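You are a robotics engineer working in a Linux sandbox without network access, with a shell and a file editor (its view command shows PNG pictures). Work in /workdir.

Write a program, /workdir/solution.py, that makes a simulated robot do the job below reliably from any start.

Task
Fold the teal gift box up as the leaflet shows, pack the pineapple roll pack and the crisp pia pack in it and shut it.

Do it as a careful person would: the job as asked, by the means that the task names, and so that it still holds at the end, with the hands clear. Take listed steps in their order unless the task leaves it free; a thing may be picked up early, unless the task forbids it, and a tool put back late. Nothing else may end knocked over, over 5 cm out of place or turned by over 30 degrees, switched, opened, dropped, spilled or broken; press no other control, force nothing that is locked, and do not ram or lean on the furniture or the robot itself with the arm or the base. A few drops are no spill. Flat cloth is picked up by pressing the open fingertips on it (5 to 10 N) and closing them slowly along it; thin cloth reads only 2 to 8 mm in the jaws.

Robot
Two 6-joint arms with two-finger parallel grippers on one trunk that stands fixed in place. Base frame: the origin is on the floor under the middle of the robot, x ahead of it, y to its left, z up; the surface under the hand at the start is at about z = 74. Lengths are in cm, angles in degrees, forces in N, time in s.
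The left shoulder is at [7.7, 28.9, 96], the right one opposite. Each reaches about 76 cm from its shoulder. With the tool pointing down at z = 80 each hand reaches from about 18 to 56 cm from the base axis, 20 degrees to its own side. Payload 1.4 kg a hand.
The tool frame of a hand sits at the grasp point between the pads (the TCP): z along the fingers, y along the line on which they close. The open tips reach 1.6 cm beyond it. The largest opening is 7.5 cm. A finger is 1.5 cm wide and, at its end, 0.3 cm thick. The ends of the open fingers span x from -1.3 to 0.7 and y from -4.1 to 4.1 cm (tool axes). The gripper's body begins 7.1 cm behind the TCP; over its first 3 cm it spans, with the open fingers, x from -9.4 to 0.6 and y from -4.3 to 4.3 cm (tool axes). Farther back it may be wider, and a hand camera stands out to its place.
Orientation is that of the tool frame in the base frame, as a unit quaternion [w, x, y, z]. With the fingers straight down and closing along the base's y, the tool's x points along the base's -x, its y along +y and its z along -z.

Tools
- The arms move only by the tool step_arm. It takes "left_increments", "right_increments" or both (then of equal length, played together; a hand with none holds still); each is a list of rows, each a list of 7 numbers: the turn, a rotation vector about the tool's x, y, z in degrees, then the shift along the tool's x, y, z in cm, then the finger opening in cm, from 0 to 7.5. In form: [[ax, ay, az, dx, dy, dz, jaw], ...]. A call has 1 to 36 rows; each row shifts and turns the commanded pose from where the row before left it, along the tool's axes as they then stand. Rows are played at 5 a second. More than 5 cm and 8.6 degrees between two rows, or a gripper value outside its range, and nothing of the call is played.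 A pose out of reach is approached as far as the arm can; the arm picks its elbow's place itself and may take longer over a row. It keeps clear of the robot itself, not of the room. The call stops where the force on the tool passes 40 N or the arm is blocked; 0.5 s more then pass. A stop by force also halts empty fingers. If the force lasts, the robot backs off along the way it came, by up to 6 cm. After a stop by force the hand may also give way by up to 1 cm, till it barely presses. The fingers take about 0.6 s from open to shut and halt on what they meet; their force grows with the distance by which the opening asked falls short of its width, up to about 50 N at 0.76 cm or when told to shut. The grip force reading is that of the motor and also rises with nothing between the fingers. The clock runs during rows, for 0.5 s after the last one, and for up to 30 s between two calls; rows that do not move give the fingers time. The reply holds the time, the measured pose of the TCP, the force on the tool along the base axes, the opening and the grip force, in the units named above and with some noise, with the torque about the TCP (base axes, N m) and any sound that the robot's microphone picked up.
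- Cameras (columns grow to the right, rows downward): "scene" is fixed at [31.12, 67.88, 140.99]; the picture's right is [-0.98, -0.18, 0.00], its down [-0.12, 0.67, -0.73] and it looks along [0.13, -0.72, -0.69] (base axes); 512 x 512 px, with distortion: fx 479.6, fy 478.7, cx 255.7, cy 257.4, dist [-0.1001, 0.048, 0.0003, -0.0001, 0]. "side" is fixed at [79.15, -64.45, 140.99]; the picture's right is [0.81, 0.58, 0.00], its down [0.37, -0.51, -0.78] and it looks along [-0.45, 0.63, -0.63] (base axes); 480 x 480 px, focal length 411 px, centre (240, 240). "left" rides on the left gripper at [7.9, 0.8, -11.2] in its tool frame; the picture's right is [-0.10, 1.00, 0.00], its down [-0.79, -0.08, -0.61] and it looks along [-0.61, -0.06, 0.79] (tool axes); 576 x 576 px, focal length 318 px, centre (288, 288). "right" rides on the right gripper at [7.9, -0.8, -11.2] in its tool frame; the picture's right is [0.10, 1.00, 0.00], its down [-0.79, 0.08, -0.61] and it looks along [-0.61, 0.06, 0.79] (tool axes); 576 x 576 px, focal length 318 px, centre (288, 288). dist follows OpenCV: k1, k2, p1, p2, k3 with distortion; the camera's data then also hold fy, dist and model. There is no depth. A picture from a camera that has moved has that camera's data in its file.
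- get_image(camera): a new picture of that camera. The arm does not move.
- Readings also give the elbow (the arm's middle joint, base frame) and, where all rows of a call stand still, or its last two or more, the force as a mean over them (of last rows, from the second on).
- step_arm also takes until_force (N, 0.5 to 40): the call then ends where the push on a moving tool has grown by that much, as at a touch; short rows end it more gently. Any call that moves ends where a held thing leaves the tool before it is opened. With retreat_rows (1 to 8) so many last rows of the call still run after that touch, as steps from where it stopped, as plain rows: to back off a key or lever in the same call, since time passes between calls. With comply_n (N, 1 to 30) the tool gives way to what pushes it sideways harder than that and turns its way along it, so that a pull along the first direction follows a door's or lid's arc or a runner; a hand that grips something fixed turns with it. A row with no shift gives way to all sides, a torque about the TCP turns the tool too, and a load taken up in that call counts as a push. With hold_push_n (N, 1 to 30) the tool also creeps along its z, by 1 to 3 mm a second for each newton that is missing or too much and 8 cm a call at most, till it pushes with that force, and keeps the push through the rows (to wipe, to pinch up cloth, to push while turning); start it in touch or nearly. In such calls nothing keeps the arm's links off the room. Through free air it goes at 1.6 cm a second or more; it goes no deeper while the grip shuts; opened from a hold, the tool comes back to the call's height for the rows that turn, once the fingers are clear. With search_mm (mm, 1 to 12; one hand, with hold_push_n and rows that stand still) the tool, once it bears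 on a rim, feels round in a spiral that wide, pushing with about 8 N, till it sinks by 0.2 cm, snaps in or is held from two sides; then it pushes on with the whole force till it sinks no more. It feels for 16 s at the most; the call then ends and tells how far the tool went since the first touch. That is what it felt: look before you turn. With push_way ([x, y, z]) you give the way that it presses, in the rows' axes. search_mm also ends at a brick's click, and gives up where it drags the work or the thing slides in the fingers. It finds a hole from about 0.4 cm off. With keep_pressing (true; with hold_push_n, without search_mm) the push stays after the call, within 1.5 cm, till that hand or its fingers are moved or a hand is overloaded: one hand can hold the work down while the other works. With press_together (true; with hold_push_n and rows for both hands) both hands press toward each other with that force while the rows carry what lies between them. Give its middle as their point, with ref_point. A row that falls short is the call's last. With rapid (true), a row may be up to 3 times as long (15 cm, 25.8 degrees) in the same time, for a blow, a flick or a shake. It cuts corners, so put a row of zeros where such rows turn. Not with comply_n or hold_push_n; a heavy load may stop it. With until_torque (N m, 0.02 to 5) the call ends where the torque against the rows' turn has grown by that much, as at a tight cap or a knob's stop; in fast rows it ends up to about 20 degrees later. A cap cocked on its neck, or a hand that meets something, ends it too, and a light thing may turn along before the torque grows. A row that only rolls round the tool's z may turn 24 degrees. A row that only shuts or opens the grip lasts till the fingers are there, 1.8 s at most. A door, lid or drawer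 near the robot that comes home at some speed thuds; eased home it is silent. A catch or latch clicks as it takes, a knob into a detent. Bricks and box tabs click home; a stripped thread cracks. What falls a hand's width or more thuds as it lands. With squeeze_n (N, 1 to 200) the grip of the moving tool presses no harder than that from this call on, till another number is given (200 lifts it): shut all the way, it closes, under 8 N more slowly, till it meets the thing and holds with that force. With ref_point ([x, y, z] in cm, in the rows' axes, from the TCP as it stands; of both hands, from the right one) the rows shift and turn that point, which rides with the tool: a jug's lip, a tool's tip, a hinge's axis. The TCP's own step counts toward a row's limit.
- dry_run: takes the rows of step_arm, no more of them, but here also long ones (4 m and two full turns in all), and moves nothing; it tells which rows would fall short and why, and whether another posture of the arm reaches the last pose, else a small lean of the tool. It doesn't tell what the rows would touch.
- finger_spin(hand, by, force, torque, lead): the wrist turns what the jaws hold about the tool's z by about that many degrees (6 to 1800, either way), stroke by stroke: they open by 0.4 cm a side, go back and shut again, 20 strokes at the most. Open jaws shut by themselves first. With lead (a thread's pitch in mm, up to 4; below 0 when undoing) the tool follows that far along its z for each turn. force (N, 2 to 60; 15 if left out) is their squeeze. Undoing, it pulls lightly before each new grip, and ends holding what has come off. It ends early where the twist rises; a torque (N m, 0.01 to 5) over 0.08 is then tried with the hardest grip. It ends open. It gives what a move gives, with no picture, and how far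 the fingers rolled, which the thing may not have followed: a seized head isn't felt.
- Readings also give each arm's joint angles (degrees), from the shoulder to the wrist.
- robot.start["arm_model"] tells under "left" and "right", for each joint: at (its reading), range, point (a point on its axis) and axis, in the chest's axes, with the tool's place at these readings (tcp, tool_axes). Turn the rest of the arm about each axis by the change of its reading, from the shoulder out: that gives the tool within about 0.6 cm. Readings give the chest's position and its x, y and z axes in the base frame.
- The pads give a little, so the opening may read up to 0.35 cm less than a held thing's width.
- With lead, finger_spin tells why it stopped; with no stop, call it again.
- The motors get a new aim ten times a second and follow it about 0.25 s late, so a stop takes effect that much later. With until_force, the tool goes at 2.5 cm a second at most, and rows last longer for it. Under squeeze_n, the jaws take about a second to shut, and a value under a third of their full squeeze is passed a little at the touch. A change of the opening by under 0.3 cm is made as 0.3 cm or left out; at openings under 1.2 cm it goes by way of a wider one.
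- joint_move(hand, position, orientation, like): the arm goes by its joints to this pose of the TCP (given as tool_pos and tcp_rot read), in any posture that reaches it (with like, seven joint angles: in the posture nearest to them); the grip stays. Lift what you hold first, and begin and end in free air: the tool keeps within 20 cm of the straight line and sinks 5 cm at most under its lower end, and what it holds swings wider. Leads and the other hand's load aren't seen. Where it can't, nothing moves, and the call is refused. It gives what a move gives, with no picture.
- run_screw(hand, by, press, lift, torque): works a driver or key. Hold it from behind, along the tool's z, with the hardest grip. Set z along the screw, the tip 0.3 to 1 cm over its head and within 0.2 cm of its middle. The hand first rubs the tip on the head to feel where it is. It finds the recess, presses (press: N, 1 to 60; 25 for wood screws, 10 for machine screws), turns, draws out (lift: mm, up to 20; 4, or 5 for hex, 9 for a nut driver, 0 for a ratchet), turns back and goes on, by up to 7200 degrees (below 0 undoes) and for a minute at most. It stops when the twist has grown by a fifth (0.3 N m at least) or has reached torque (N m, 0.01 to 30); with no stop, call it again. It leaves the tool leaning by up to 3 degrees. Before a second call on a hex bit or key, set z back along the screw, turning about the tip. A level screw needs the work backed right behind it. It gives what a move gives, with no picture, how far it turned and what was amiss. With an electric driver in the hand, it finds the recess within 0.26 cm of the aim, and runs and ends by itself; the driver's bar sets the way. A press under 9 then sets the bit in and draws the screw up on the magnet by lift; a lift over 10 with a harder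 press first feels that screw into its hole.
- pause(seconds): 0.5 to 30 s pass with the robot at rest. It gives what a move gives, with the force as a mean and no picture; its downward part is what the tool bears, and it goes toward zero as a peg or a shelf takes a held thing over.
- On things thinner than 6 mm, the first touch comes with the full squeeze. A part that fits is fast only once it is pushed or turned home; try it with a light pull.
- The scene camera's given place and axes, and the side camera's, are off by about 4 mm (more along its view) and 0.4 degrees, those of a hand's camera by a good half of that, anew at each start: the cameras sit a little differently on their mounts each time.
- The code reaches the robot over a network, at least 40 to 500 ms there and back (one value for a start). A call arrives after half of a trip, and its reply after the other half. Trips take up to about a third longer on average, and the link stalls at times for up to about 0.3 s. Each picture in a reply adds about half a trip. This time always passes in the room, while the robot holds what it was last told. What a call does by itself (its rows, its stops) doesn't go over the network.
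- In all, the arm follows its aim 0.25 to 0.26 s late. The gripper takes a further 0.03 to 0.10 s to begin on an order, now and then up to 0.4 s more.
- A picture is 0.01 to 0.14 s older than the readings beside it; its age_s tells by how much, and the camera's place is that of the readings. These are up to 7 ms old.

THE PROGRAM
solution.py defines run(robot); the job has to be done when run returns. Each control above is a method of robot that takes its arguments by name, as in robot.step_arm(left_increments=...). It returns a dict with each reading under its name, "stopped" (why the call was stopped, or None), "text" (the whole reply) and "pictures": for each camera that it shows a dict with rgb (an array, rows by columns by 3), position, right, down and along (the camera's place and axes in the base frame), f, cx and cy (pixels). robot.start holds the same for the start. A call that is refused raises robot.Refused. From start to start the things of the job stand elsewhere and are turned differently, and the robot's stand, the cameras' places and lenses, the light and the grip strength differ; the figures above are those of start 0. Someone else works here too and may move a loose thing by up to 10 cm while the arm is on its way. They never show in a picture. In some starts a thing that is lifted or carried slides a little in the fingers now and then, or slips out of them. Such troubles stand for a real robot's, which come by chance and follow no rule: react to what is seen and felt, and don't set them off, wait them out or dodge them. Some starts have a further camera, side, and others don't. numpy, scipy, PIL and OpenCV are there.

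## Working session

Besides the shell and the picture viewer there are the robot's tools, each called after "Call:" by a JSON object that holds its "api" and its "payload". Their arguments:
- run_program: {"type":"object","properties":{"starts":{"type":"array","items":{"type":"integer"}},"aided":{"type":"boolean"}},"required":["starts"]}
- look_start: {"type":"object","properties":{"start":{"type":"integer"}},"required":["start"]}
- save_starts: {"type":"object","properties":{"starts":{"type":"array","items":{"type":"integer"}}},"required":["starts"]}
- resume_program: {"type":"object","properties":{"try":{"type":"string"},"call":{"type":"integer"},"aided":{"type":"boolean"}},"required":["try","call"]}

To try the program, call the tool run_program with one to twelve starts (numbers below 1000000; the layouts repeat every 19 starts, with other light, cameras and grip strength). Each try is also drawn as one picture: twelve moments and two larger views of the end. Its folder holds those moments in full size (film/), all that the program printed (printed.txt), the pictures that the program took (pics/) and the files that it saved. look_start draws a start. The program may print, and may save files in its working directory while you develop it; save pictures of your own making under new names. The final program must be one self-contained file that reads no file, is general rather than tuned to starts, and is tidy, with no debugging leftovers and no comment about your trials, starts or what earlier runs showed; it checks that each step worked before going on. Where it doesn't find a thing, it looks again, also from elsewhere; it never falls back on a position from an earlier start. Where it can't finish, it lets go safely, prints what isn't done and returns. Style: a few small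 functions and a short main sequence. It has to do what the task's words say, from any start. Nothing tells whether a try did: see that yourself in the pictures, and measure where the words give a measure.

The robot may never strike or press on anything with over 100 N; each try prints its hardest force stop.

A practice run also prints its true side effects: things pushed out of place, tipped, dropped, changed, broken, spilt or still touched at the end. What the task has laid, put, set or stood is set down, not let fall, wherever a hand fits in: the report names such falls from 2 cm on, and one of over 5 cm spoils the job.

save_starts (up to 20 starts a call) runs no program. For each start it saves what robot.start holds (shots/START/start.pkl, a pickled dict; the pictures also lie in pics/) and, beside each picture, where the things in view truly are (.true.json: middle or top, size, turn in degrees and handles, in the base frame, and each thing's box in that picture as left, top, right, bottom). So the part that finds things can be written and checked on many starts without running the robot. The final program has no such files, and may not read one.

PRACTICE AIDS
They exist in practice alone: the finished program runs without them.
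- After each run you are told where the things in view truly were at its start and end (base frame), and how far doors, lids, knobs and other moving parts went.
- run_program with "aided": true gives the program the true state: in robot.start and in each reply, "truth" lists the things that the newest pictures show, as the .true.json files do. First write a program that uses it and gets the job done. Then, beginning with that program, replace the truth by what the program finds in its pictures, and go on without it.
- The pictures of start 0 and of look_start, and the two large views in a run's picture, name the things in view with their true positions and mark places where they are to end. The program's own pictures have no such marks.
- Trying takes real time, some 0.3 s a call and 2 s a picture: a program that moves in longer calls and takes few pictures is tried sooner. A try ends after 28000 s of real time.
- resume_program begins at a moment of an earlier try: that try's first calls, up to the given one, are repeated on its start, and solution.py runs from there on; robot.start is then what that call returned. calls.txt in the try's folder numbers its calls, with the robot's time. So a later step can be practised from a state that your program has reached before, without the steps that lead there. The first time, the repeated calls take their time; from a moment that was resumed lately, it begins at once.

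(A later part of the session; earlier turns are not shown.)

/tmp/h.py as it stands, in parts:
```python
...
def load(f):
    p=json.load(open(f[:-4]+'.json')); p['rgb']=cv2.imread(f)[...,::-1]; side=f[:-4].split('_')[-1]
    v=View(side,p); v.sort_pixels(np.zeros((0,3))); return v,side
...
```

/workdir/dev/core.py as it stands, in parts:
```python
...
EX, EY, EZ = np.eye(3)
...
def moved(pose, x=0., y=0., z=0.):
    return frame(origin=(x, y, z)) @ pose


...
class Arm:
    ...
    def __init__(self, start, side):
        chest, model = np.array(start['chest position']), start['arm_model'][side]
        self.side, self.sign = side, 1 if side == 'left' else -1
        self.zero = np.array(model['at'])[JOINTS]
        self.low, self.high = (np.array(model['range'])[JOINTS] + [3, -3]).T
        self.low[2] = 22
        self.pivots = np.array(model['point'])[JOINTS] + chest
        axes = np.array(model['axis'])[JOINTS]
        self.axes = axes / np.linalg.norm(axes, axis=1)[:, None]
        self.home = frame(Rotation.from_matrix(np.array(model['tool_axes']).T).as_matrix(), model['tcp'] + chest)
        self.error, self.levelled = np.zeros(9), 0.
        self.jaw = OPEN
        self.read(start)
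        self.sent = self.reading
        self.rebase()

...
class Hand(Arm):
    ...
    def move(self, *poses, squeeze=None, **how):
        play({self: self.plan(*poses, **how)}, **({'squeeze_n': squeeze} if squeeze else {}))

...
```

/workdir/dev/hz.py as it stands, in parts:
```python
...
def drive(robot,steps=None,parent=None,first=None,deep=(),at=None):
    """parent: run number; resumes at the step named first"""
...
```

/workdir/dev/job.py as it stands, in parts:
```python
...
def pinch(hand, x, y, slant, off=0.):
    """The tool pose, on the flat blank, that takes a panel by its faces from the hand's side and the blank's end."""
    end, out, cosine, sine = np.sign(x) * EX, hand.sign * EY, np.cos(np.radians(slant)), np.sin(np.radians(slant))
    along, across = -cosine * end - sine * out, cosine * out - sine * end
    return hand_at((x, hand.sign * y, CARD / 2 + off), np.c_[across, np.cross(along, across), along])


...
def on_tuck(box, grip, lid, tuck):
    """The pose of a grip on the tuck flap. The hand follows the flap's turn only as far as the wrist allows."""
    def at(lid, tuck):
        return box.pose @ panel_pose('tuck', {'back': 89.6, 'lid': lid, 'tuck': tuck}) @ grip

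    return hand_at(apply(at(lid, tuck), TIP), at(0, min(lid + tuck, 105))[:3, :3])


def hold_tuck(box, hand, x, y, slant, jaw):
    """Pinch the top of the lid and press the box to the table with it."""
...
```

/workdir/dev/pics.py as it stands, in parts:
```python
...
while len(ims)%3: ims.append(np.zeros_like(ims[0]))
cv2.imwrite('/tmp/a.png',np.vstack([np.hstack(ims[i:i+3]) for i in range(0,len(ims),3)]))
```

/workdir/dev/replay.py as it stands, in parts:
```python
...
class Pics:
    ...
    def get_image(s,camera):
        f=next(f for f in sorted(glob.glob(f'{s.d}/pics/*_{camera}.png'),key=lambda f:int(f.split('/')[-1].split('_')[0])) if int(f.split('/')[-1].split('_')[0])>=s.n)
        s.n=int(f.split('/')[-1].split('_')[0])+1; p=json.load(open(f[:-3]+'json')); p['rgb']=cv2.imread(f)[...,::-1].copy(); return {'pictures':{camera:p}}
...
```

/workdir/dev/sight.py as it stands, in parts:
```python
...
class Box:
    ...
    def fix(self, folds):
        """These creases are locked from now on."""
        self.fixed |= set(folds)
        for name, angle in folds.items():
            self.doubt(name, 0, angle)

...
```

View /workdir/runs/143_start119/film.png

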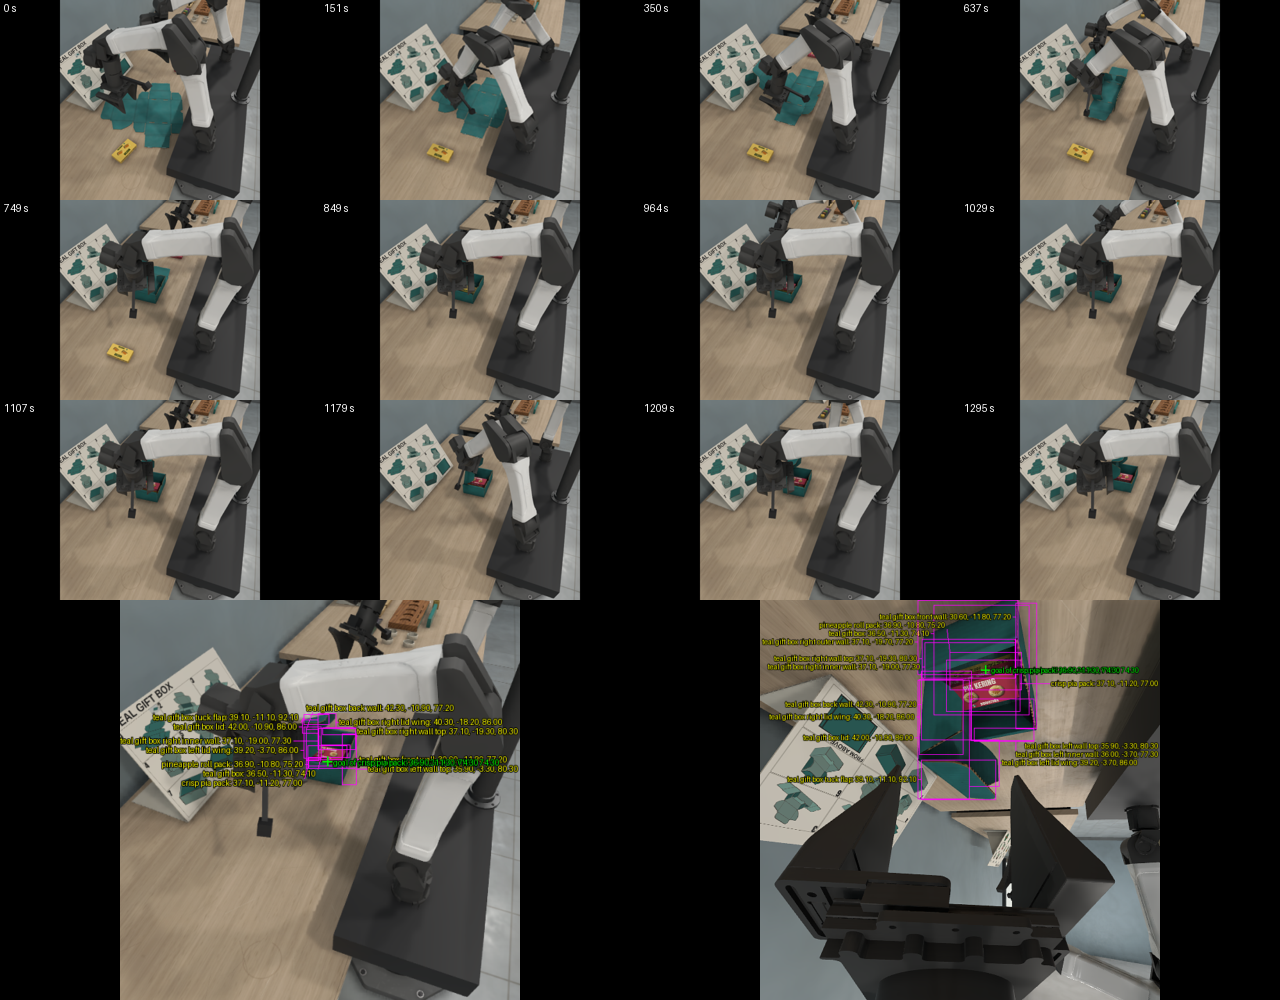

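```bash
cd /workdir; cat > dev/strip.py <<'EOF'
"""dev/py dev/strip.py RUN:START:n,n,n ... : crops of the side (n+3) and right/left pictures round the box"""
import sys,json,cv2,glob,numpy as np
rows=[]
for a in sys.argv[2:]:
    run,start,ns=a.split(':'); d=f'/workdir/runs/{run}_start{start}/pics/'
    for cam in sys.argv[1].split(','):
        r=[]
        for n in map(int,ns.split(',')):
            f=next(f for k in range(4) for f in glob.glob(d+f'{n+k:03d}_{cam}.png')); im=cv2.imread(f); j=json.load(open(f[:-4]+'.json'))
            if cam in('side','scene'):
                p=np.array([41,-2,84])-j['position']; u,v=[int(j['f']*p@j[k]/(p@j['along'])+j[c]) for k,c in(('right','cx'),('down','cy'))]; im=im[v-85:v+85,u-85:u+85]
            im=cv2.resize(im,(250,250),interpolation=cv2.INTER_CUBIC); im=(255*(im/255)**.7).astype(np.uint8); cv2.putText(im,f'{start}:{n}',(3,14),0,.5,(0,0,255),1); r.append(im)
        rows.append(np.hstack(r))
w=max(r.shape[1] for r in rows); cv2.imwrite('/tmp/a.png',np.vstack([np.pad(r,((0,0),(0,w-r.shape[1]),(0,0))) for r in rows]))
EOF
dev/py dev/strip.py side 143:113:657,676,683,689,696,706 143:114:632,649,656,662,669,679 143:119:680,697,704,714,746,753
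```

```text
(no output)
```

View /tmp/a.png

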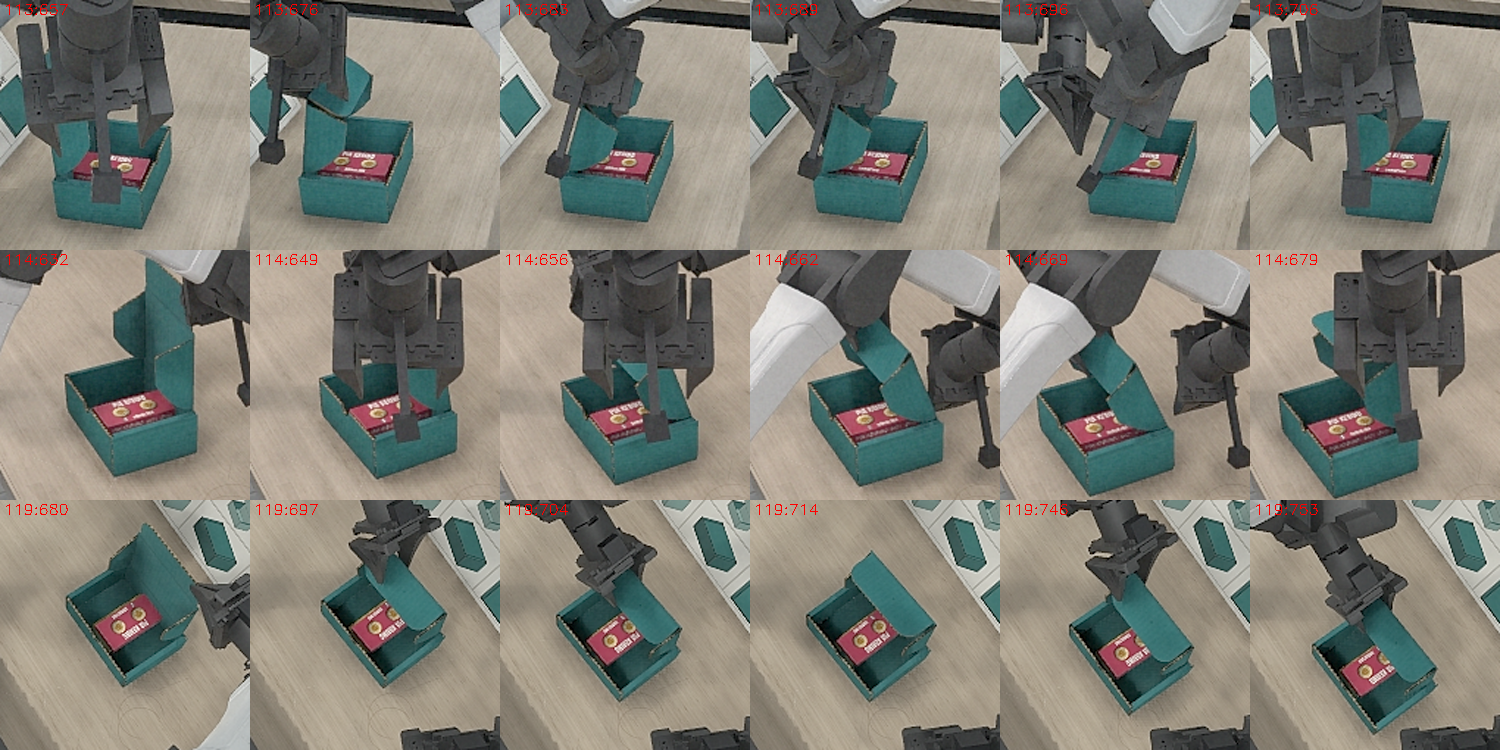

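```bash
cd /workdir; dev/py dev/strip.py left,right 143:114:649,656,662,669 143:119:697,704,746,753 ; python3 - <<'EOF'
import cv2,numpy as np
a=cv2.imread('/tmp/a.png')
z=[]
for f,(x,y) in (('143_start114/pics/665_side',(0,0)),('143_start113/pics/692_side',(0,0))):
    import json
    j=json.load(open(f'/workdir/runs/{f}.json')); p=np.array([45,-8 if '113' in f else 8,81])-j['position']
    if j['position'][1]<0: p=np.array([45,-9,81])-j['position']
    else: p=np.array([45,7,81])-j['position']
    print(j['position'])
    u,v=[int(j['f']*p@j[k]/(p@j['along'])+j[c]) for k,c in(('right','cx'),('down','cy'))]
    im=cv2.imread(f'/workdir/runs/{f}.png')[v-40:v+40,u-40:u+40]; z.append((255*(cv2.resize(im,(500,500),interpolation=cv2.INTER_CUBIC)/255)**.6).astype(np.uint8))
cv2.imwrite('/tmp/a.png',np.hstack([a,np.vstack(z)]))
EOF
cat dev/model.py | sed -n 1,41p
```

```text
[0.94, -101.04, 151.83]
[13.96, 78.58, 134.55]
from core import *

CARD = .3


def mirrored(half):
    return half + [(x, -y) for x, y in half[::-1]]


def blank_panels():
    """Each panel of the flat blank: its parent, its crease (a point and an axis) and its outline."""
    ear = [(6.15, 8), (6.15, 13.4), (10, 13.4), (11.55, 10.7), (11.65, 8)]
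    panels = {
        'base': (None, (0, 0), EX, mirrored([(-5.85, 8.25), (5.85, 8.25)])),
        'front': ('base', (-5.85, 0), EY, mirrored([(-10.85, .3), (-11.3, .9), (-11.85, 1), (-11.85, 8), (-5.85, 8)])),
        'back': ('base', (5.85, 0), -EY, mirrored([(5.85, 8), (11.95, 8)])),
        'lid': ('back', (11.95, 0), -EY, mirrored([(11.95, 7.2), (23.4, 7.2)])),
        'tuck': ('lid', (23.4, 0), -EY, mirrored([(23.4, 6.7), (26.8, 6.7), (27.9, 6.4), (28.55, 5.6), (28.8, 4.7)]))}
    for side, sign in ('left', 1), ('right', -1):
        for name, parent, outline in (
                ('front ear', 'front', [(-x, y) for x, y in ear[::-1]]),
                ('back ear', 'back', ear),
                ('wing', 'lid', [(12, 7.2), (12.6, 8.8), (13.5, 10), (15, 11.3), (16.8, 12.35), (20.6, 12.35), (22.7, 7.2)]),
                ('outer', 'base', [(-5.85, 8.25), (-5.85, 14.35), (5.85, 14.35), (5.85, 8.25)]),
                ('top', f'{side} outer', [(-5.6, 14.35), (-5.6, 15.1), (5.6, 15.1), (5.6, 14.35)]),
                ('inner', f'{side} top', [(-5.4, 15.1), (-5.25, 20.9), (5.25, 20.9), (5.4, 15.1)])):
            outline = [(x, sign * y) for x, y in outline][::sign]
            panels[f'{side} {name}'] = (parent, outline[0], sign * EX, outline)
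    return panels


PANELS = blank_panels()


def panel_pose(name, folds):
    """Where a panel of the flat blank goes in the box's frame when the creases stand at these angles."""
    parent, point, axis, _ = PANELS[name]
    if parent is None:
        return np.eye(4)
    pivot, rotation = np.array([*point, CARD / 2]), turn(axis, folds.get(name, 0))
    return panel_pose(parent, folds) @ frame(rotation, pivot - rotation @ pivot)
```

View /tmp/a.png

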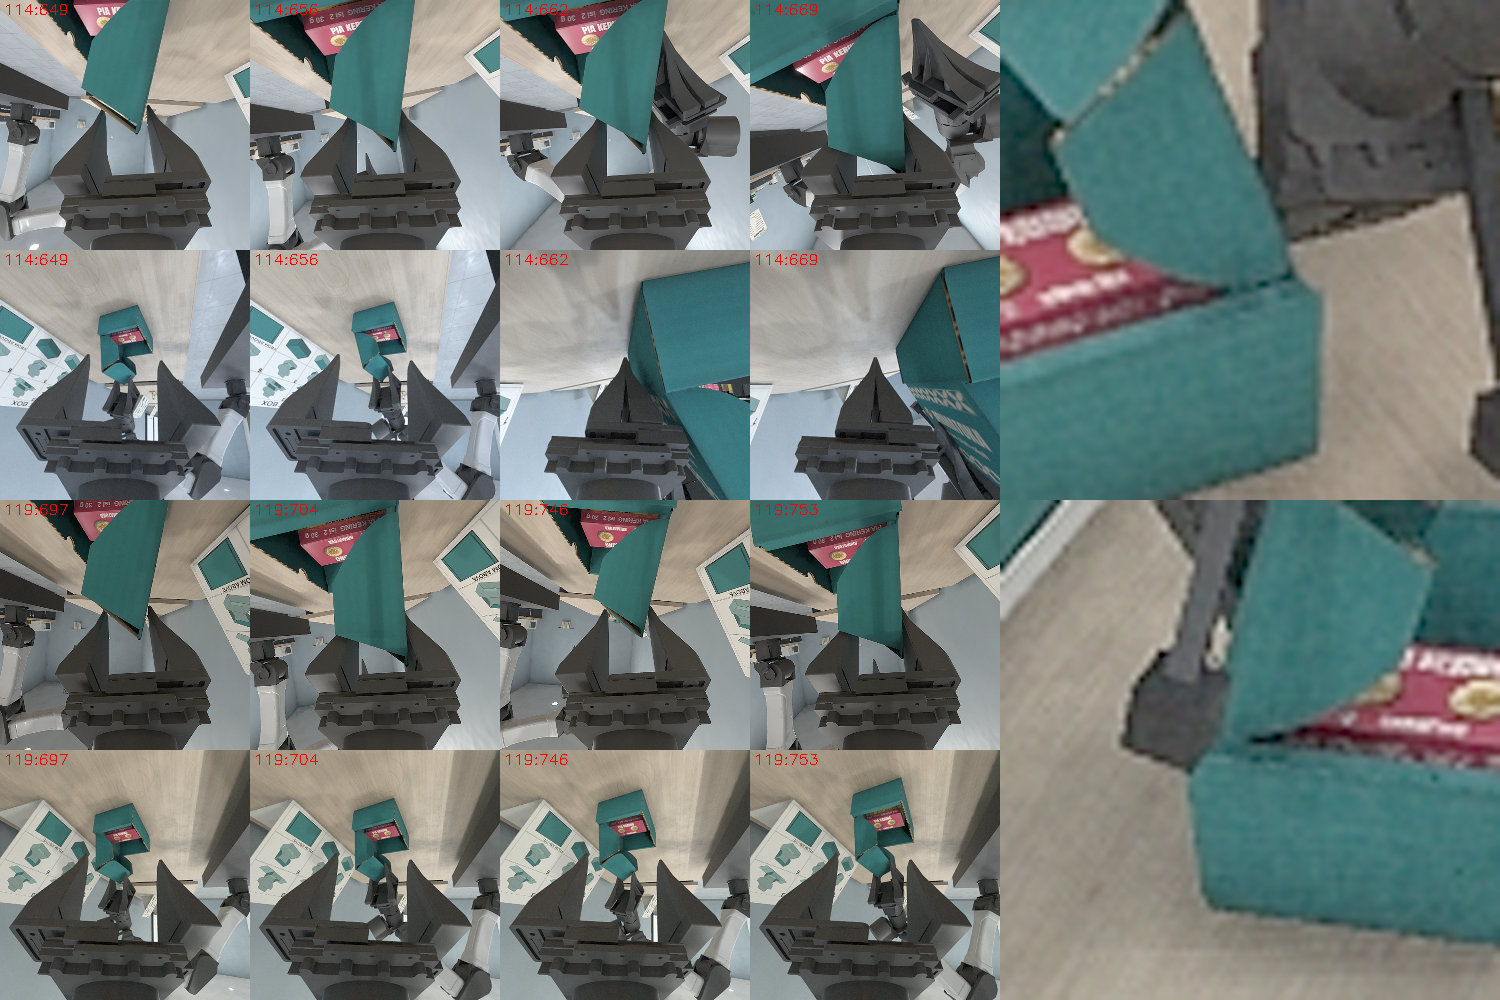

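```bash
cd /workdir
dev/harness; grep -h "measure\|sweep_wing.* q0\|sweep_wing.* q1" runs/135_*/log.txt | grep "W=" | head -0; for d in runs/13[2-5]_*; do [ -f $d/log.txt ] && grep -A3 "== close_box" $d/log.txt | grep "^#" | head -1 | grep -o "[LR]W=[0-9?/.]*" | tr '\n' ' ' && echo -n "| "; done
```

```text
import sys; sys.path.insert(0,'/workdir/dev')
import hz
from job import *
def run(robot): hz.drive(robot)
LW=99. RW=97/94 | LW=93. RW=96. | LW=92. RW=91. | LW=92. RW=95. | LW=92. RW=94. | | LW=93. RW=94. | LW=97. RW=94. | LW=97. RW=94. | LW=95. RW=96. | LW=97. RW=101. | LW=94. RW=95. | LW=93. RW=94. | LW=96. RW=91. | LW=95. RW=98. | LW=96. RW=96. | LW=90. RW=96. | LW=93. RW=96. | LW=95. RW=93. | LW=94. RW=98/95 | | LW=95. RW=96. | 
```

Call:
{"api": "run_program", "payload": {"starts": [113,114,119], "aided": true}}

```text
start 113: the program ran to its end; ended at 1155 s after 765 calls; force stops 0; side effects: none; picture: runs/144_start113/film.png
truly, at the start (base frame, cm): teal gift box middle [28.0, 8.9, 74.1], turned -68.0 degrees; pineapple roll pack middle [30.9, 32.3, 74.9], turned 137.0 degrees; teal gift box inside top [28.4, 9.1, 74.3], turned -68.0 degrees; crisp pia pack middle [21.3, -30.7, 74.9], turned 106.0 degrees; teal gift box left back ear middle [32.1, 22.1, 74.1], turned to 0.0 degrees (shut 90.0, open 0.0); teal gift box back wall middle [36.3, 12.4, 74.1], turned to -0.0 degrees (shut 90.0, open 0.0); teal gift box left lid wing middle [40.9, 24.5, 74.1], turned to 0.0 degrees (shut 90.0, open 0.0); teal gift box left outer wall middle [23.6, 19.5, 74.1], turned to -0.0 degrees (shut 90.0, open 0.0); teal gift box lid middle [44.4, 15.7, 74.1], turned to -0.0 degrees (shut 90.0, open 0.0); teal gift box right front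 ear middle [23.9, -4.2, 74.1], turned to -0.0 degrees (shut 90.0, open 0.0); teal gift box left wall top middle [22.4, 22.6, 74.1], turned to 0.0 degrees (shut 90.0, open 0.0); teal gift box right wall top middle [33.6, -4.7, 74.1], turned to 0.0 degrees (shut 90.0, open 0.0); teal gift box right outer wall middle [32.4, -1.6, 74.1], turned to -0.0 degrees (shut 90.0, open 0.0); teal gift box right inner wall middle [34.9, -7.8, 74.1], turned to 0.0 degrees (shut 90.0, open 0.0); teal gift box left inner wall middle [21.1, 25.7, 74.1], turned to 0.0 degrees (shut 90.0, open 0.0); teal gift box front wall middle [19.8, 5.5, 74.1], turned to 0.0 degrees (shut 90.0, open 0.0)
truly, at the end (base frame, cm): teal gift box middle [31.9, -2.9, 74.1], turned -85.0 degrees; pineapple roll pack middle [32.5, -2.5, 75.2], turned -174.0 degrees; teal gift box inside top [32.3, -2.9, 74.3], turned -85.0 degrees; crisp pia pack middle [32.2, -3.0, 77.0], turned -173.0 degrees; teal gift box right lid wing middle [34.5, -9.8, 85.3], turned to 93.9 degrees (shut 90.0, open 0.0); teal gift box right wall top middle [32.6, -10.9, 80.3], turned to 82.4 degrees (shut 90.0, open 0.0); teal gift box tuck flap middle [31.9, -2.9, 91.0], turned to 79.5 degrees (shut 90.0, open 0.0); teal gift box left lid wing middle [33.2, 4.6, 85.3], turned to 85.0 degrees (shut 90.0, open 0.0); teal gift box right outer wall middle [32.6, -11.3, 77.2], turned to 89.6 degrees (shut 90.0, open 0.0); teal gift box right inner wall middle [32.6, -10.6, 77.3], turned to 96.9 degrees (shut 90.0, open 0.0); teal gift box lid middle [36.1, -2.6, 85.8], turned to 14.4 degrees (shut 90.0, open 0.0); teal gift box right front ear middle [29.3, -11.2, 77.1], turned to 89.5 degrees (shut 90.0, open 0.0); teal gift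 box left wall top middle [31.1, 5.0, 80.3], turned to 82.2 degrees (shut 90.0, open 0.0); teal gift box left outer wall middle [31.1, 5.4, 77.2], turned to 89.6 degrees (shut 90.0, open 0.0); teal gift box left inner wall middle [31.2, 4.7, 77.3], turned to 97.1 degrees (shut 90.0, open 0.0); teal gift box left front ear middle [27.9, 4.7, 77.1], turned to 89.5 degrees (shut 90.0, open 0.0)
truly, parts that move: teal gift box left back ear turns from 90 (shut) to 0 (open) degrees: 0 at the start, -24.8 to 158.8 on the way, 89.5 at the end; teal gift box back wall turns from 90 (shut) to 0 (open) degrees: -0 at the start, -0 to 146.6 on the way, 91.2 at the end; teal gift box left lid wing turns from 90 (shut) to 0 (open) degrees: 0 at the start, 0 to 172 on the way, 85 at the end; teal gift box left outer wall turns from 90 (shut) to 0 (open) degrees: -0 at the start, -0.1 to 90.4 on the way, 89.6 at the end; teal gift box lid turns from 90 (shut) to 0 (open) degrees: -0 at the start, -2.8 to 30.8 on the way, 14.4 at the end; teal gift box right front ear turns from 90 (shut) to 0 (open) degrees: -0 at the start, -26.8 to 157.9 on the way, 89.5 at the end; teal gift box left wall top turns from 90 (shut) to 0 (open) degrees: 0 at the start, 0 to 98.7 on the way, 82.2 at the end; teal gift box right wall top turns from 90 (shut) to 0 (open) degrees: 0 at the start, 0 to 99 on the way, 82.4 at the end
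Trouble while trying to shut the lid: the tuck flap has slipped from the finger
Trouble while trying to shut the lid: the tuck flap has slipped from the finger
Trouble while trying to shut the lid: the tuck flap has slipped from the finger
STOP in close_box could not shut the lid

start 114: the program ran to its end; ended at 998 s after 683 calls; force stops 1, the hardest at 40 N; side effects: none; picture: runs/144_start114/film.png
truly, at the start (base frame, cm): teal gift box middle [40.6, -2.6, 74.1], turned -77.0 degrees; pineapple roll pack middle [43.1, 26.3, 74.9], turned -55.0 degrees; teal gift box inside top [41.0, -2.5, 74.3], turned -77.0 degrees; crisp pia pack middle [38.5, -33.0, 74.9], turned 35.0 degrees; teal gift box left front ear middle [29.7, 5.8, 74.1], turned to -0.0 degrees (shut 90.0, open 0.0); teal gift box left wall top middle [37.3, 11.8, 74.1], turned to 0.0 degrees (shut 90.0, open 0.0); teal gift box left outer wall middle [38.1, 8.5, 74.1], turned to -0.0 degrees (shut 90.0, open 0.0); teal gift box left inner wall middle [36.6, 15.0, 74.1], turned to 0.0 degrees (shut 90.0, open 0.0); teal gift box front wall middle [31.9, -4.6, 74.1], turned to 0.0 degrees (shut 90.0, open 0.0); teal gift box right front ear middle [34.4, -14.9, 74.1], turned to -0.0 degrees (shut 90.0, open 0.0); teal gift box left back ear middle [46.9, 9.7, 74.1], turned to 0.0 degrees (shut 90.0, open 0.0); teal gift box right outer wall middle [43.1, -13.7, 74.1], turned to -0.0 degrees (shut 90.0, open 0.0); teal gift box right wall top middle [43.9, -17.0, 74.1], turned to 0.0 degrees (shut 90.0, open 0.0); teal gift box right inner wall middle [44.6, -20.3, 74.1], turned to 0.0 degrees (shut 90.0, open 0.0); teal gift box back wall middle [49.4, -0.6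, 74.1], turned to -0.0 degrees (shut 90.0, open 0.0); teal gift box left lid wing middle [55.9, 10.6, 74.1], turned to 0.0 degrees (shut 90.0, open 0.0)
truly, at the end (base frame, cm): teal gift box right wall top middle [41.5, -8.8, 80.3], turned to 83.1 degrees (shut 90.0, open 0.0); teal gift box left wall top middle [40.6, 7.3, 80.3], turned to 81.6 degrees (shut 90.0, open 0.0); teal gift box right outer wall middle [41.5, -9.1, 77.2], turned to 89.6 degrees (shut 90.0, open 0.0); teal gift box right inner wall middle [41.5, -8.4, 77.3], turned to 96.2 degrees (shut 90.0, open 0.0); teal gift box right lid wing middle [41.5, -7.8, 77.8], turned to 92.9 degrees (shut 90.0, open 0.0); teal gift box left outer wall middle [40.6, 7.6, 77.2], turned to 89.6 degrees (shut 90.0, open 0.0); teal gift box left inner wall middle [40.6, 6.9, 77.3], turned to 97.6 degrees (shut 90.0, open 0.0); teal gift box lid middle [41.1, -0.8, 80.0], turned to 91.1 degrees (shut 90.0, open 0.0); teal gift box front wall middle [35.1, -1.1, 77.2], turned to 89.2 degrees (shut 90.0, open 0.0); teal gift box back wall middle [46.9, -0.4, 77.2], turned to 91.2 degrees (shut 90.0, open 0.0)
truly, parts that move: teal gift box left front ear turns from 90 (shut) to 0 (open) degrees: -0 at the start, -26.9 to 160.5 on the way, 89.5 at the end; teal gift box left wall top turns from 90 (shut) to 0 (open) degrees: 0 at the start, 0 to 96.3 on the way, 81.6 at the end; teal gift box left outer wall turns from 90 (shut) to 0 (open) degrees: -0 at the start, -0.1 to 90.4 on the way, 89.6 at the end; teal gift box left inner wall turns from 90 (shut) to 0 (open) degrees: 0 at the start, 0 to 106.7 on the way, 97.6 at the end; teal gift box front wall turns from 90 (shut) to 0 (open) degrees: 0 at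 the start, 0 to 147.6 on the way, 89.2 at the end; teal gift box right front ear turns from 90 (shut) to 0 (open) degrees: -0 at the start, -27 to 153.9 on the way, 89.5 at the end; teal gift box left back ear turns from 90 (shut) to 0 (open) degrees: 0 at the start, -25.8 to 149.3 on the way, 89.5 at the end; teal gift box right outer wall turns from 90 (shut) to 0 (open) degrees: -0 at the start, -0.1 to 90.4 on the way, 89.6 at the end
Trouble while trying to lift the left wing flap: stopped in row 3 (left hand): the force on the tool passed its limit at 40 N (the readings are from after the stop); the commanded pose is now the measured one

start 119: the program ran to its end; ended at 1303 s after 796 calls; force stops 1, the hardest at 40 N; side effects: none; picture: runs/144_start119/film.png
truly, at the start (base frame, cm): teal gift box middle [31.3, 11.2, 74.1], turned -72.0 degrees; pineapple roll pack middle [36.8, 38.0, 74.9], turned 74.0 degrees; teal gift box inside top [31.7, 11.4, 74.3], turned -72.0 degrees; crisp pia pack middle [31.4, -27.5, 74.9], turned -92.0 degrees; teal gift box right inner wall middle [37.0, -6.0, 74.1], turned to 0.0 degrees (shut 90.0, open 0.0); teal gift box left back ear middle [36.4, 24.1, 74.1], turned to 0.0 degrees (shut 90.0, open 0.0); teal gift box right wall top middle [36.0, -2.8, 74.1], turned to 0.0 degrees (shut 90.0, open 0.0); teal gift box right outer wall middle [34.9, 0.4, 74.1], turned to -0.0 degrees (shut 90.0, open 0.0); teal gift box right front ear middle [26.3, -1.6, 74.1], turned to -0.0 degrees (shut 90.0, open 0.0); teal gift box left lid wing middle [45.3, 25.8, 74.1], turned to 0.0 degrees (shut 90.0, open 0.0); teal gift box left wall top middle [26.7, 25.3, 74.1], turned to 0.0 degrees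 (shut 90.0, open 0.0); teal gift box left inner wall middle [25.7, 28.4, 74.1], turned to 0.0 degrees (shut 90.0, open 0.0); teal gift box left outer wall middle [27.8, 22.1, 74.1], turned to -0.0 degrees (shut 90.0, open 0.0); teal gift box back wall middle [39.9, 14.1, 74.1], turned to -0.0 degrees (shut 90.0, open 0.0); teal gift box right back ear middle [43.1, 3.9, 74.1], turned to 0.0 degrees (shut 90.0, open 0.0); teal gift box lid middle [48.2, 16.8, 74.1], turned to -0.0 degrees (shut 90.0, open 0.0)
truly, at the end (base frame, cm): teal gift box middle [46.6, -9.4, 74.1], turned -95.0 degrees; pineapple roll pack middle [47.3, -8.8, 75.2], turned -4.0 degrees; teal gift box inside top [47.0, -9.5, 74.3], turned -95.0 degrees; crisp pia pack middle [47.2, -9.4, 77.0], turned 177.0 degrees; teal gift box tuck flap middle [44.8, -9.3, 91.3], turned to 46.6 degrees (shut 90.0, open 0.0); teal gift box right lid wing middle [47.3, -16.3, 84.5], turned to 100.4 degrees (shut 90.0, open 0.0); teal gift box right wall top middle [46.0, -17.4, 80.3], turned to 83.0 degrees (shut 90.0, open 0.0); teal gift box lid middle [49.9, -9.7, 85.4], turned to 25.1 degrees (shut 90.0, open 0.0); teal gift box right outer wall middle [46.0, -17.8, 77.2], turned to 89.6 degrees (shut 90.0, open 0.0); teal gift box right inner wall middle [46.0, -17.0, 77.3], turned to 96.3 degrees (shut 90.0, open 0.0); teal gift box front wall middle [40.7, -8.9, 77.2], turned to 89.6 degrees (shut 90.0, open 0.0); teal gift box left lid wing middle [48.4, -2.3, 84.5], turned to 87.9 degrees (shut 90.0, open 0.0); teal gift box back wall middle [52.5, -9.9, 77.2], turned to 91.2 degrees (shut 90.0, open 0.0); teal gift box left wall top middle [47.3, -1.4, 80.3], turned to 79.4 degrees (shut 90.0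, open 0.0); teal gift box left inner wall middle [47.3, -1.8, 77.4], turned to 99.8 degrees (shut 90.0, open 0.0); teal gift box left outer wall middle [47.3, -1.1, 77.2], turned to 89.6 degrees (shut 90.0, open 0.0)
truly, parts that move: teal gift box right inner wall turns from 90 (shut) to 0 (open) degrees: 0 at the start, 0 to 108.6 on the way, 96.3 at the end; teal gift box left back ear turns from 90 (shut) to 0 (open) degrees: 0 at the start, -24.8 to 155.3 on the way, 89.5 at the end; teal gift box right wall top turns from 90 (shut) to 0 (open) degrees: 0 at the start, 0 to 98.6 on the way, 83 at the end; teal gift box right outer wall turns from 90 (shut) to 0 (open) degrees: -0 at the start, -0.1 to 90.4 on the way, 89.6 at the end; teal gift box right front ear turns from 90 (shut) to 0 (open) degrees: -0 at the start, -26.4 to 151.7 on the way, 89.5 at the end; teal gift box left lid wing turns from 90 (shut) to 0 (open) degrees: 0 at the start, 0 to 172 on the way, 87.9 at the end; teal gift box left wall top turns from 90 (shut) to 0 (open) degrees: 0 at the start, -0.4 to 80.9 on the way, 79.4 at the end; teal gift box left inner wall turns from 90 (shut) to 0 (open) degrees: 0 at the start, 0 to 112.6 on the way, 99.8 at the end
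Trouble while trying to lift the back wall: stopped in row 4 (right hand): the force on the tool passed its limit at 40 N (the readings are from after the stop); the commanded pose is now the measured one
Trouble while trying to shut the lid: the tuck flap has slipped from the finger
Trouble while trying to shut the lid: the tuck flap has slipped from the finger
Trouble while trying to shut the lid: the tuck flap has slipped from the finger
STOP in close_box could not shut the lid
```

```bash
cd /workdir; for s in 113 119 114; do echo == $s; sed -n '/== fold_wings/,$p' runs/144_start$s/log.txt | grep "^#\|^==" | sed 's/ [LR][TI]=[0-9/?.]*//g; s/shut_lid>//; s/fold_wings>//; s/close_box>//' | cut -c1-150 | head -17; done
```

```text
== 113
== fold_wings after call 547 t=784.0
#552 sweep_wing>hold_tuck:568 [42.5  0.5  2.6] d[-0.1  0.1 -0.4] q0.82 LW=14.
#570 sweep_wing:589 [42.4  0.4  2.5] d[-0.1  0.1 -0.5] q0.84 LW=15. RW=94.
#579 sweep_wing>hold_tuck:568 [42.5  0.5  1.9] d[-0.1  0.2 -0.1] q0.84 LW=14. RW=94. tk=4.
#597 sweep_wing:589 [42.6  0.5  1.4] d[-0.1  0.1 -0.6] q0.85 LW=94. RW=94. tk=4/0
== close_box after call 600 t=897.1
#601 shut_lid:678 [42.6  0.5  1.4] d[-0.1  0.1 -0.6] q0.85 LW=94. RW=94. tk=4/0
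#605 shut_lid:679 [42.6  0.5  1.5] d[-0.1  0.1 -0.5] q0.84 LW=94. RW=94.
#614 bend_tuck>hold_tuck:568 [42.7  0.6  1.5] d[-0.1  0.2 -0.5] q0.84 LW=94. RW=94. tk=4.
#632 guide_tuck:667 [43.8  0.5  4.2] d[-0.1  0.2  0.2] q0.83 lid=10. LW=94. RW=94. tk=117.
#639 guide_tuck:667 [42.2  0.3  3.1] d[-0.   0.2  0.1] q0.83 lid=19/16 LW=94. RW=94. tk=119?/132
#645 guide_tuck>back_up:624 [40.9  0.4  1.7] d[-0.1  0.2  0.7] q0.89 lid=17/13 LW=94. RW=94. tk=119/133
#652 guide_tuck:667 [37.5  0.   2.5] d[0.  0.2 0.5] q0.81 lid=21/19 LW=94/89 RW=94. tk=121?/130
#662 close_box:697 [36.9 -0.1  3.8] d[-0.1  0.2  0.8] q0.82 lid=11/8 LW=100?/89 RW=93?. tk=115/80
#666 shut_lid:678 [36.9 -0.1  3.9] d[-0.1  0.2  0.9] q0.83 lid=11. LW=100/89 RW=93. tk=115/80
#670 shut_lid:679 [36.9 -0.1  3.8] d[-0.1  0.2  0.8] q0.81 lid=11/8 LW=100/89 RW=93. tk=79.
#683 guide_tuck:667 [33.9  0.1  3.2] d[ 0.   0.3 -0.8] q0.74 lid=5. LW=100/89 RW=93. tk=123/130
== 119
== fold_wings after call 597 t=916.8
#603 sweep_wing>hold_tuck:568 [42.6  0.6 -4.2] d[-0.3 -0.1 -0.2] q0.84 lid=4. LW=12.
#621 sweep_wing:589 [42.7  0.5 -3.9] d[-0.4 -0.1  0.1] q0.86 lid=4. LW=12. RW=101.
#630 sweep_wing>hold_tuck:568 [42.8  0.6 -4.6] d[-0.3 -0.  -0.6] q0.87 lid=4. LW=13. RW=102.
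#648 sweep_wing:589 [43.1  0.6 -5. ] d[-0.4 -0.  -0. ] q0.85 lid=4. LW=100. RW=102.
== close_box after call 651 t=1039.2
#652 shut_lid:678 [43.1  0.6 -5.1] d[-0.4 -0.  -0.1] q0.85 lid=4. LW=100. RW=101.
#656 shut_lid:679 [43.1  0.5 -5.1] d[-0.4 -0.1 -0.1] q0.85 lid=4. LW=100. RW=101.
#665 bend_tuck>hold_tuck:568 [43.3  0.6 -5.1] d[-0.3 -0.  -0.1] q0.85 lid=4. LW=101. RW=101.
#682 guide_tuck:667 [46.2 -1.4 -2.8] d[-0.6 -0.1  0.2] q0.84 lid=30. LW=101. RW=101. tk=119/84
#688 guide_tuck:667 [49.3 -2.7 -5. ] d[-0.5 -0.1  1. ] q0.79 lid=49. LW=101. RW=101. tk=103?/74
#698 close_box:697 [48.8 -2.1 -3.2] d[-0.5  0.  -0.2] q0.82 lid=27. LW=100. RW=98/101 tk=122/50
#702 shut_lid:678 [48.8 -2.1 -3.1] d[-0.5  0.  -0.1] q0.82 lid=27. LW=100. RW=98/101 tk=122/50
#706 shut_lid:679 [48.8 -2.1 -3.2] d[-0.5  0.  -0.2] q0.81 lid=28/25 LW=100. RW=98/101 tk=49.
#715 bend_tuck>hold_tuck:568 [48.8 -2.1 -3.5] d[-0.5 -0.  -0.5] q0.79 lid=28. LW=100. RW=98/101 tk=48.
#733 guide_tuck:667 [53.2 -7.5 -6.8] d[-0.5 -0.1  0.2] q0.77 lid=25. LW=100. RW=98. tk=118/50
#743 close_box:697 [53.6 -7.5 -8.5] d[-0.5  0.  -0.5] q0.85 lid=24. LW=102. RW=100. tk=121/50
== 114
== fold_wings after call 551 t=749.3
#558 sweep_wing>hold_tuck:568 [41.6 -0.2  0.7] d[ 0.1 -0.3 -0.3] q0.82 LW=17. tk=4.
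#574 sweep_wing:589 [41.8 -0.1  1.1] d[ 0.2 -0.3  0.1] q0.80 LW=17. RW=94. tk=4/1
#583 sweep_wing>hold_tuck:568 [42.4 -0.1  0.8] d[ 0.2 -0.3 -0.2] q0.78 LW=17. RW=94. tk=6.
#601 sweep_wing:589 [42.4  0.   0.4] d[ 0.2 -0.3 -0.6] q0.81 LW=94. RW=94. tk=5/1
== close_box after call 604 t=859.1
#605 shut_lid:678 [42.4  0.   0.4] d[ 0.2 -0.3 -0.6] q0.80 LW=94. RW=94. tk=5/1
#609 shut_lid:679 [42.4  0.   0.4] d[ 0.2 -0.3 -0.6] q0.81 LW=94. RW=94. tk=4/1
#619 bend_tuck>hold_tuck:568 [42.7  0.1  0.3] d[ 0.2 -0.3  0.3] q0.80 LW=95. RW=94. tk=4.
#637 guide_tuck:667 [42.8 -0.3  4.6] d[ 0.1 -0.3 -0.4] q0.84 lid=6. LW=95. RW=94. tk=120.
#644 guide_tuck:667 [41.6 -0.8  3.4] d[ 0.2 -0.2 -0.6] q0.82 lid=23. LW=95. RW=94. tk=114/128
#651 guide_tuck>back_up:624 [40.9 -0.9  3. ] d[ 0.1 -0.3 -0. ] q0.90 lid=23. LW=95. RW=94. tk=114/129
#658 guide_tuck:667 [40.9 -0.9  3.1] d[ 0.1 -0.2  0.1] q0.80 lid=53/48 LW=95. RW=94. tk=121?/125
#665 guide_tuck:667 [41.1 -1.   3.4] d[ 0.1 -0.3  0.4] q0.80 lid=67/64 LW=95. RW=94. tk=117?/122
#670 shut_lid:685 [41.2 -1.1  3.2] d[ 0.1 -0.3  0.2] q0.78 lid=80. LW=95. RW=94. tk=85/97
#680 shut_lid:693 [41.2 -1.   3. ] d[ 0.1 -0.2  0. ] q0.55 lid=105/91 LW=95. RW=94. tk=80/88
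== end after call 683 t=997.9
```

```bash
cd /workdir
cat > solution.py <<'EOF'
import sys; sys.path.insert(0,'/workdir/dev')
import hz
from job import *
def probe(box,left,right):
    grip=(26.2,4.8,77); hold_tuck(box,right,*grip,jaw=3.4)
    for lid in (6,10,13,16,19,22,26,30,35,42,50):
        right.move(moved(on_tuck(box,pinch(right,*grip),lid,10),z=-.1),push=-2.5*EZ,step=1,rest=2)
        r=box.robot.get_image(camera='side'); box.robot.get_image(camera='left'); s=box.robot
        print(lid,s.tb,{k:s.ang.get(k) for k in('B','lid','tk','LW','RW','LO','LT','RT')})
def run(robot): hz.drive(robot,[probe],parent='144',first='close_box')
EOF
```

```text
(no output)
```

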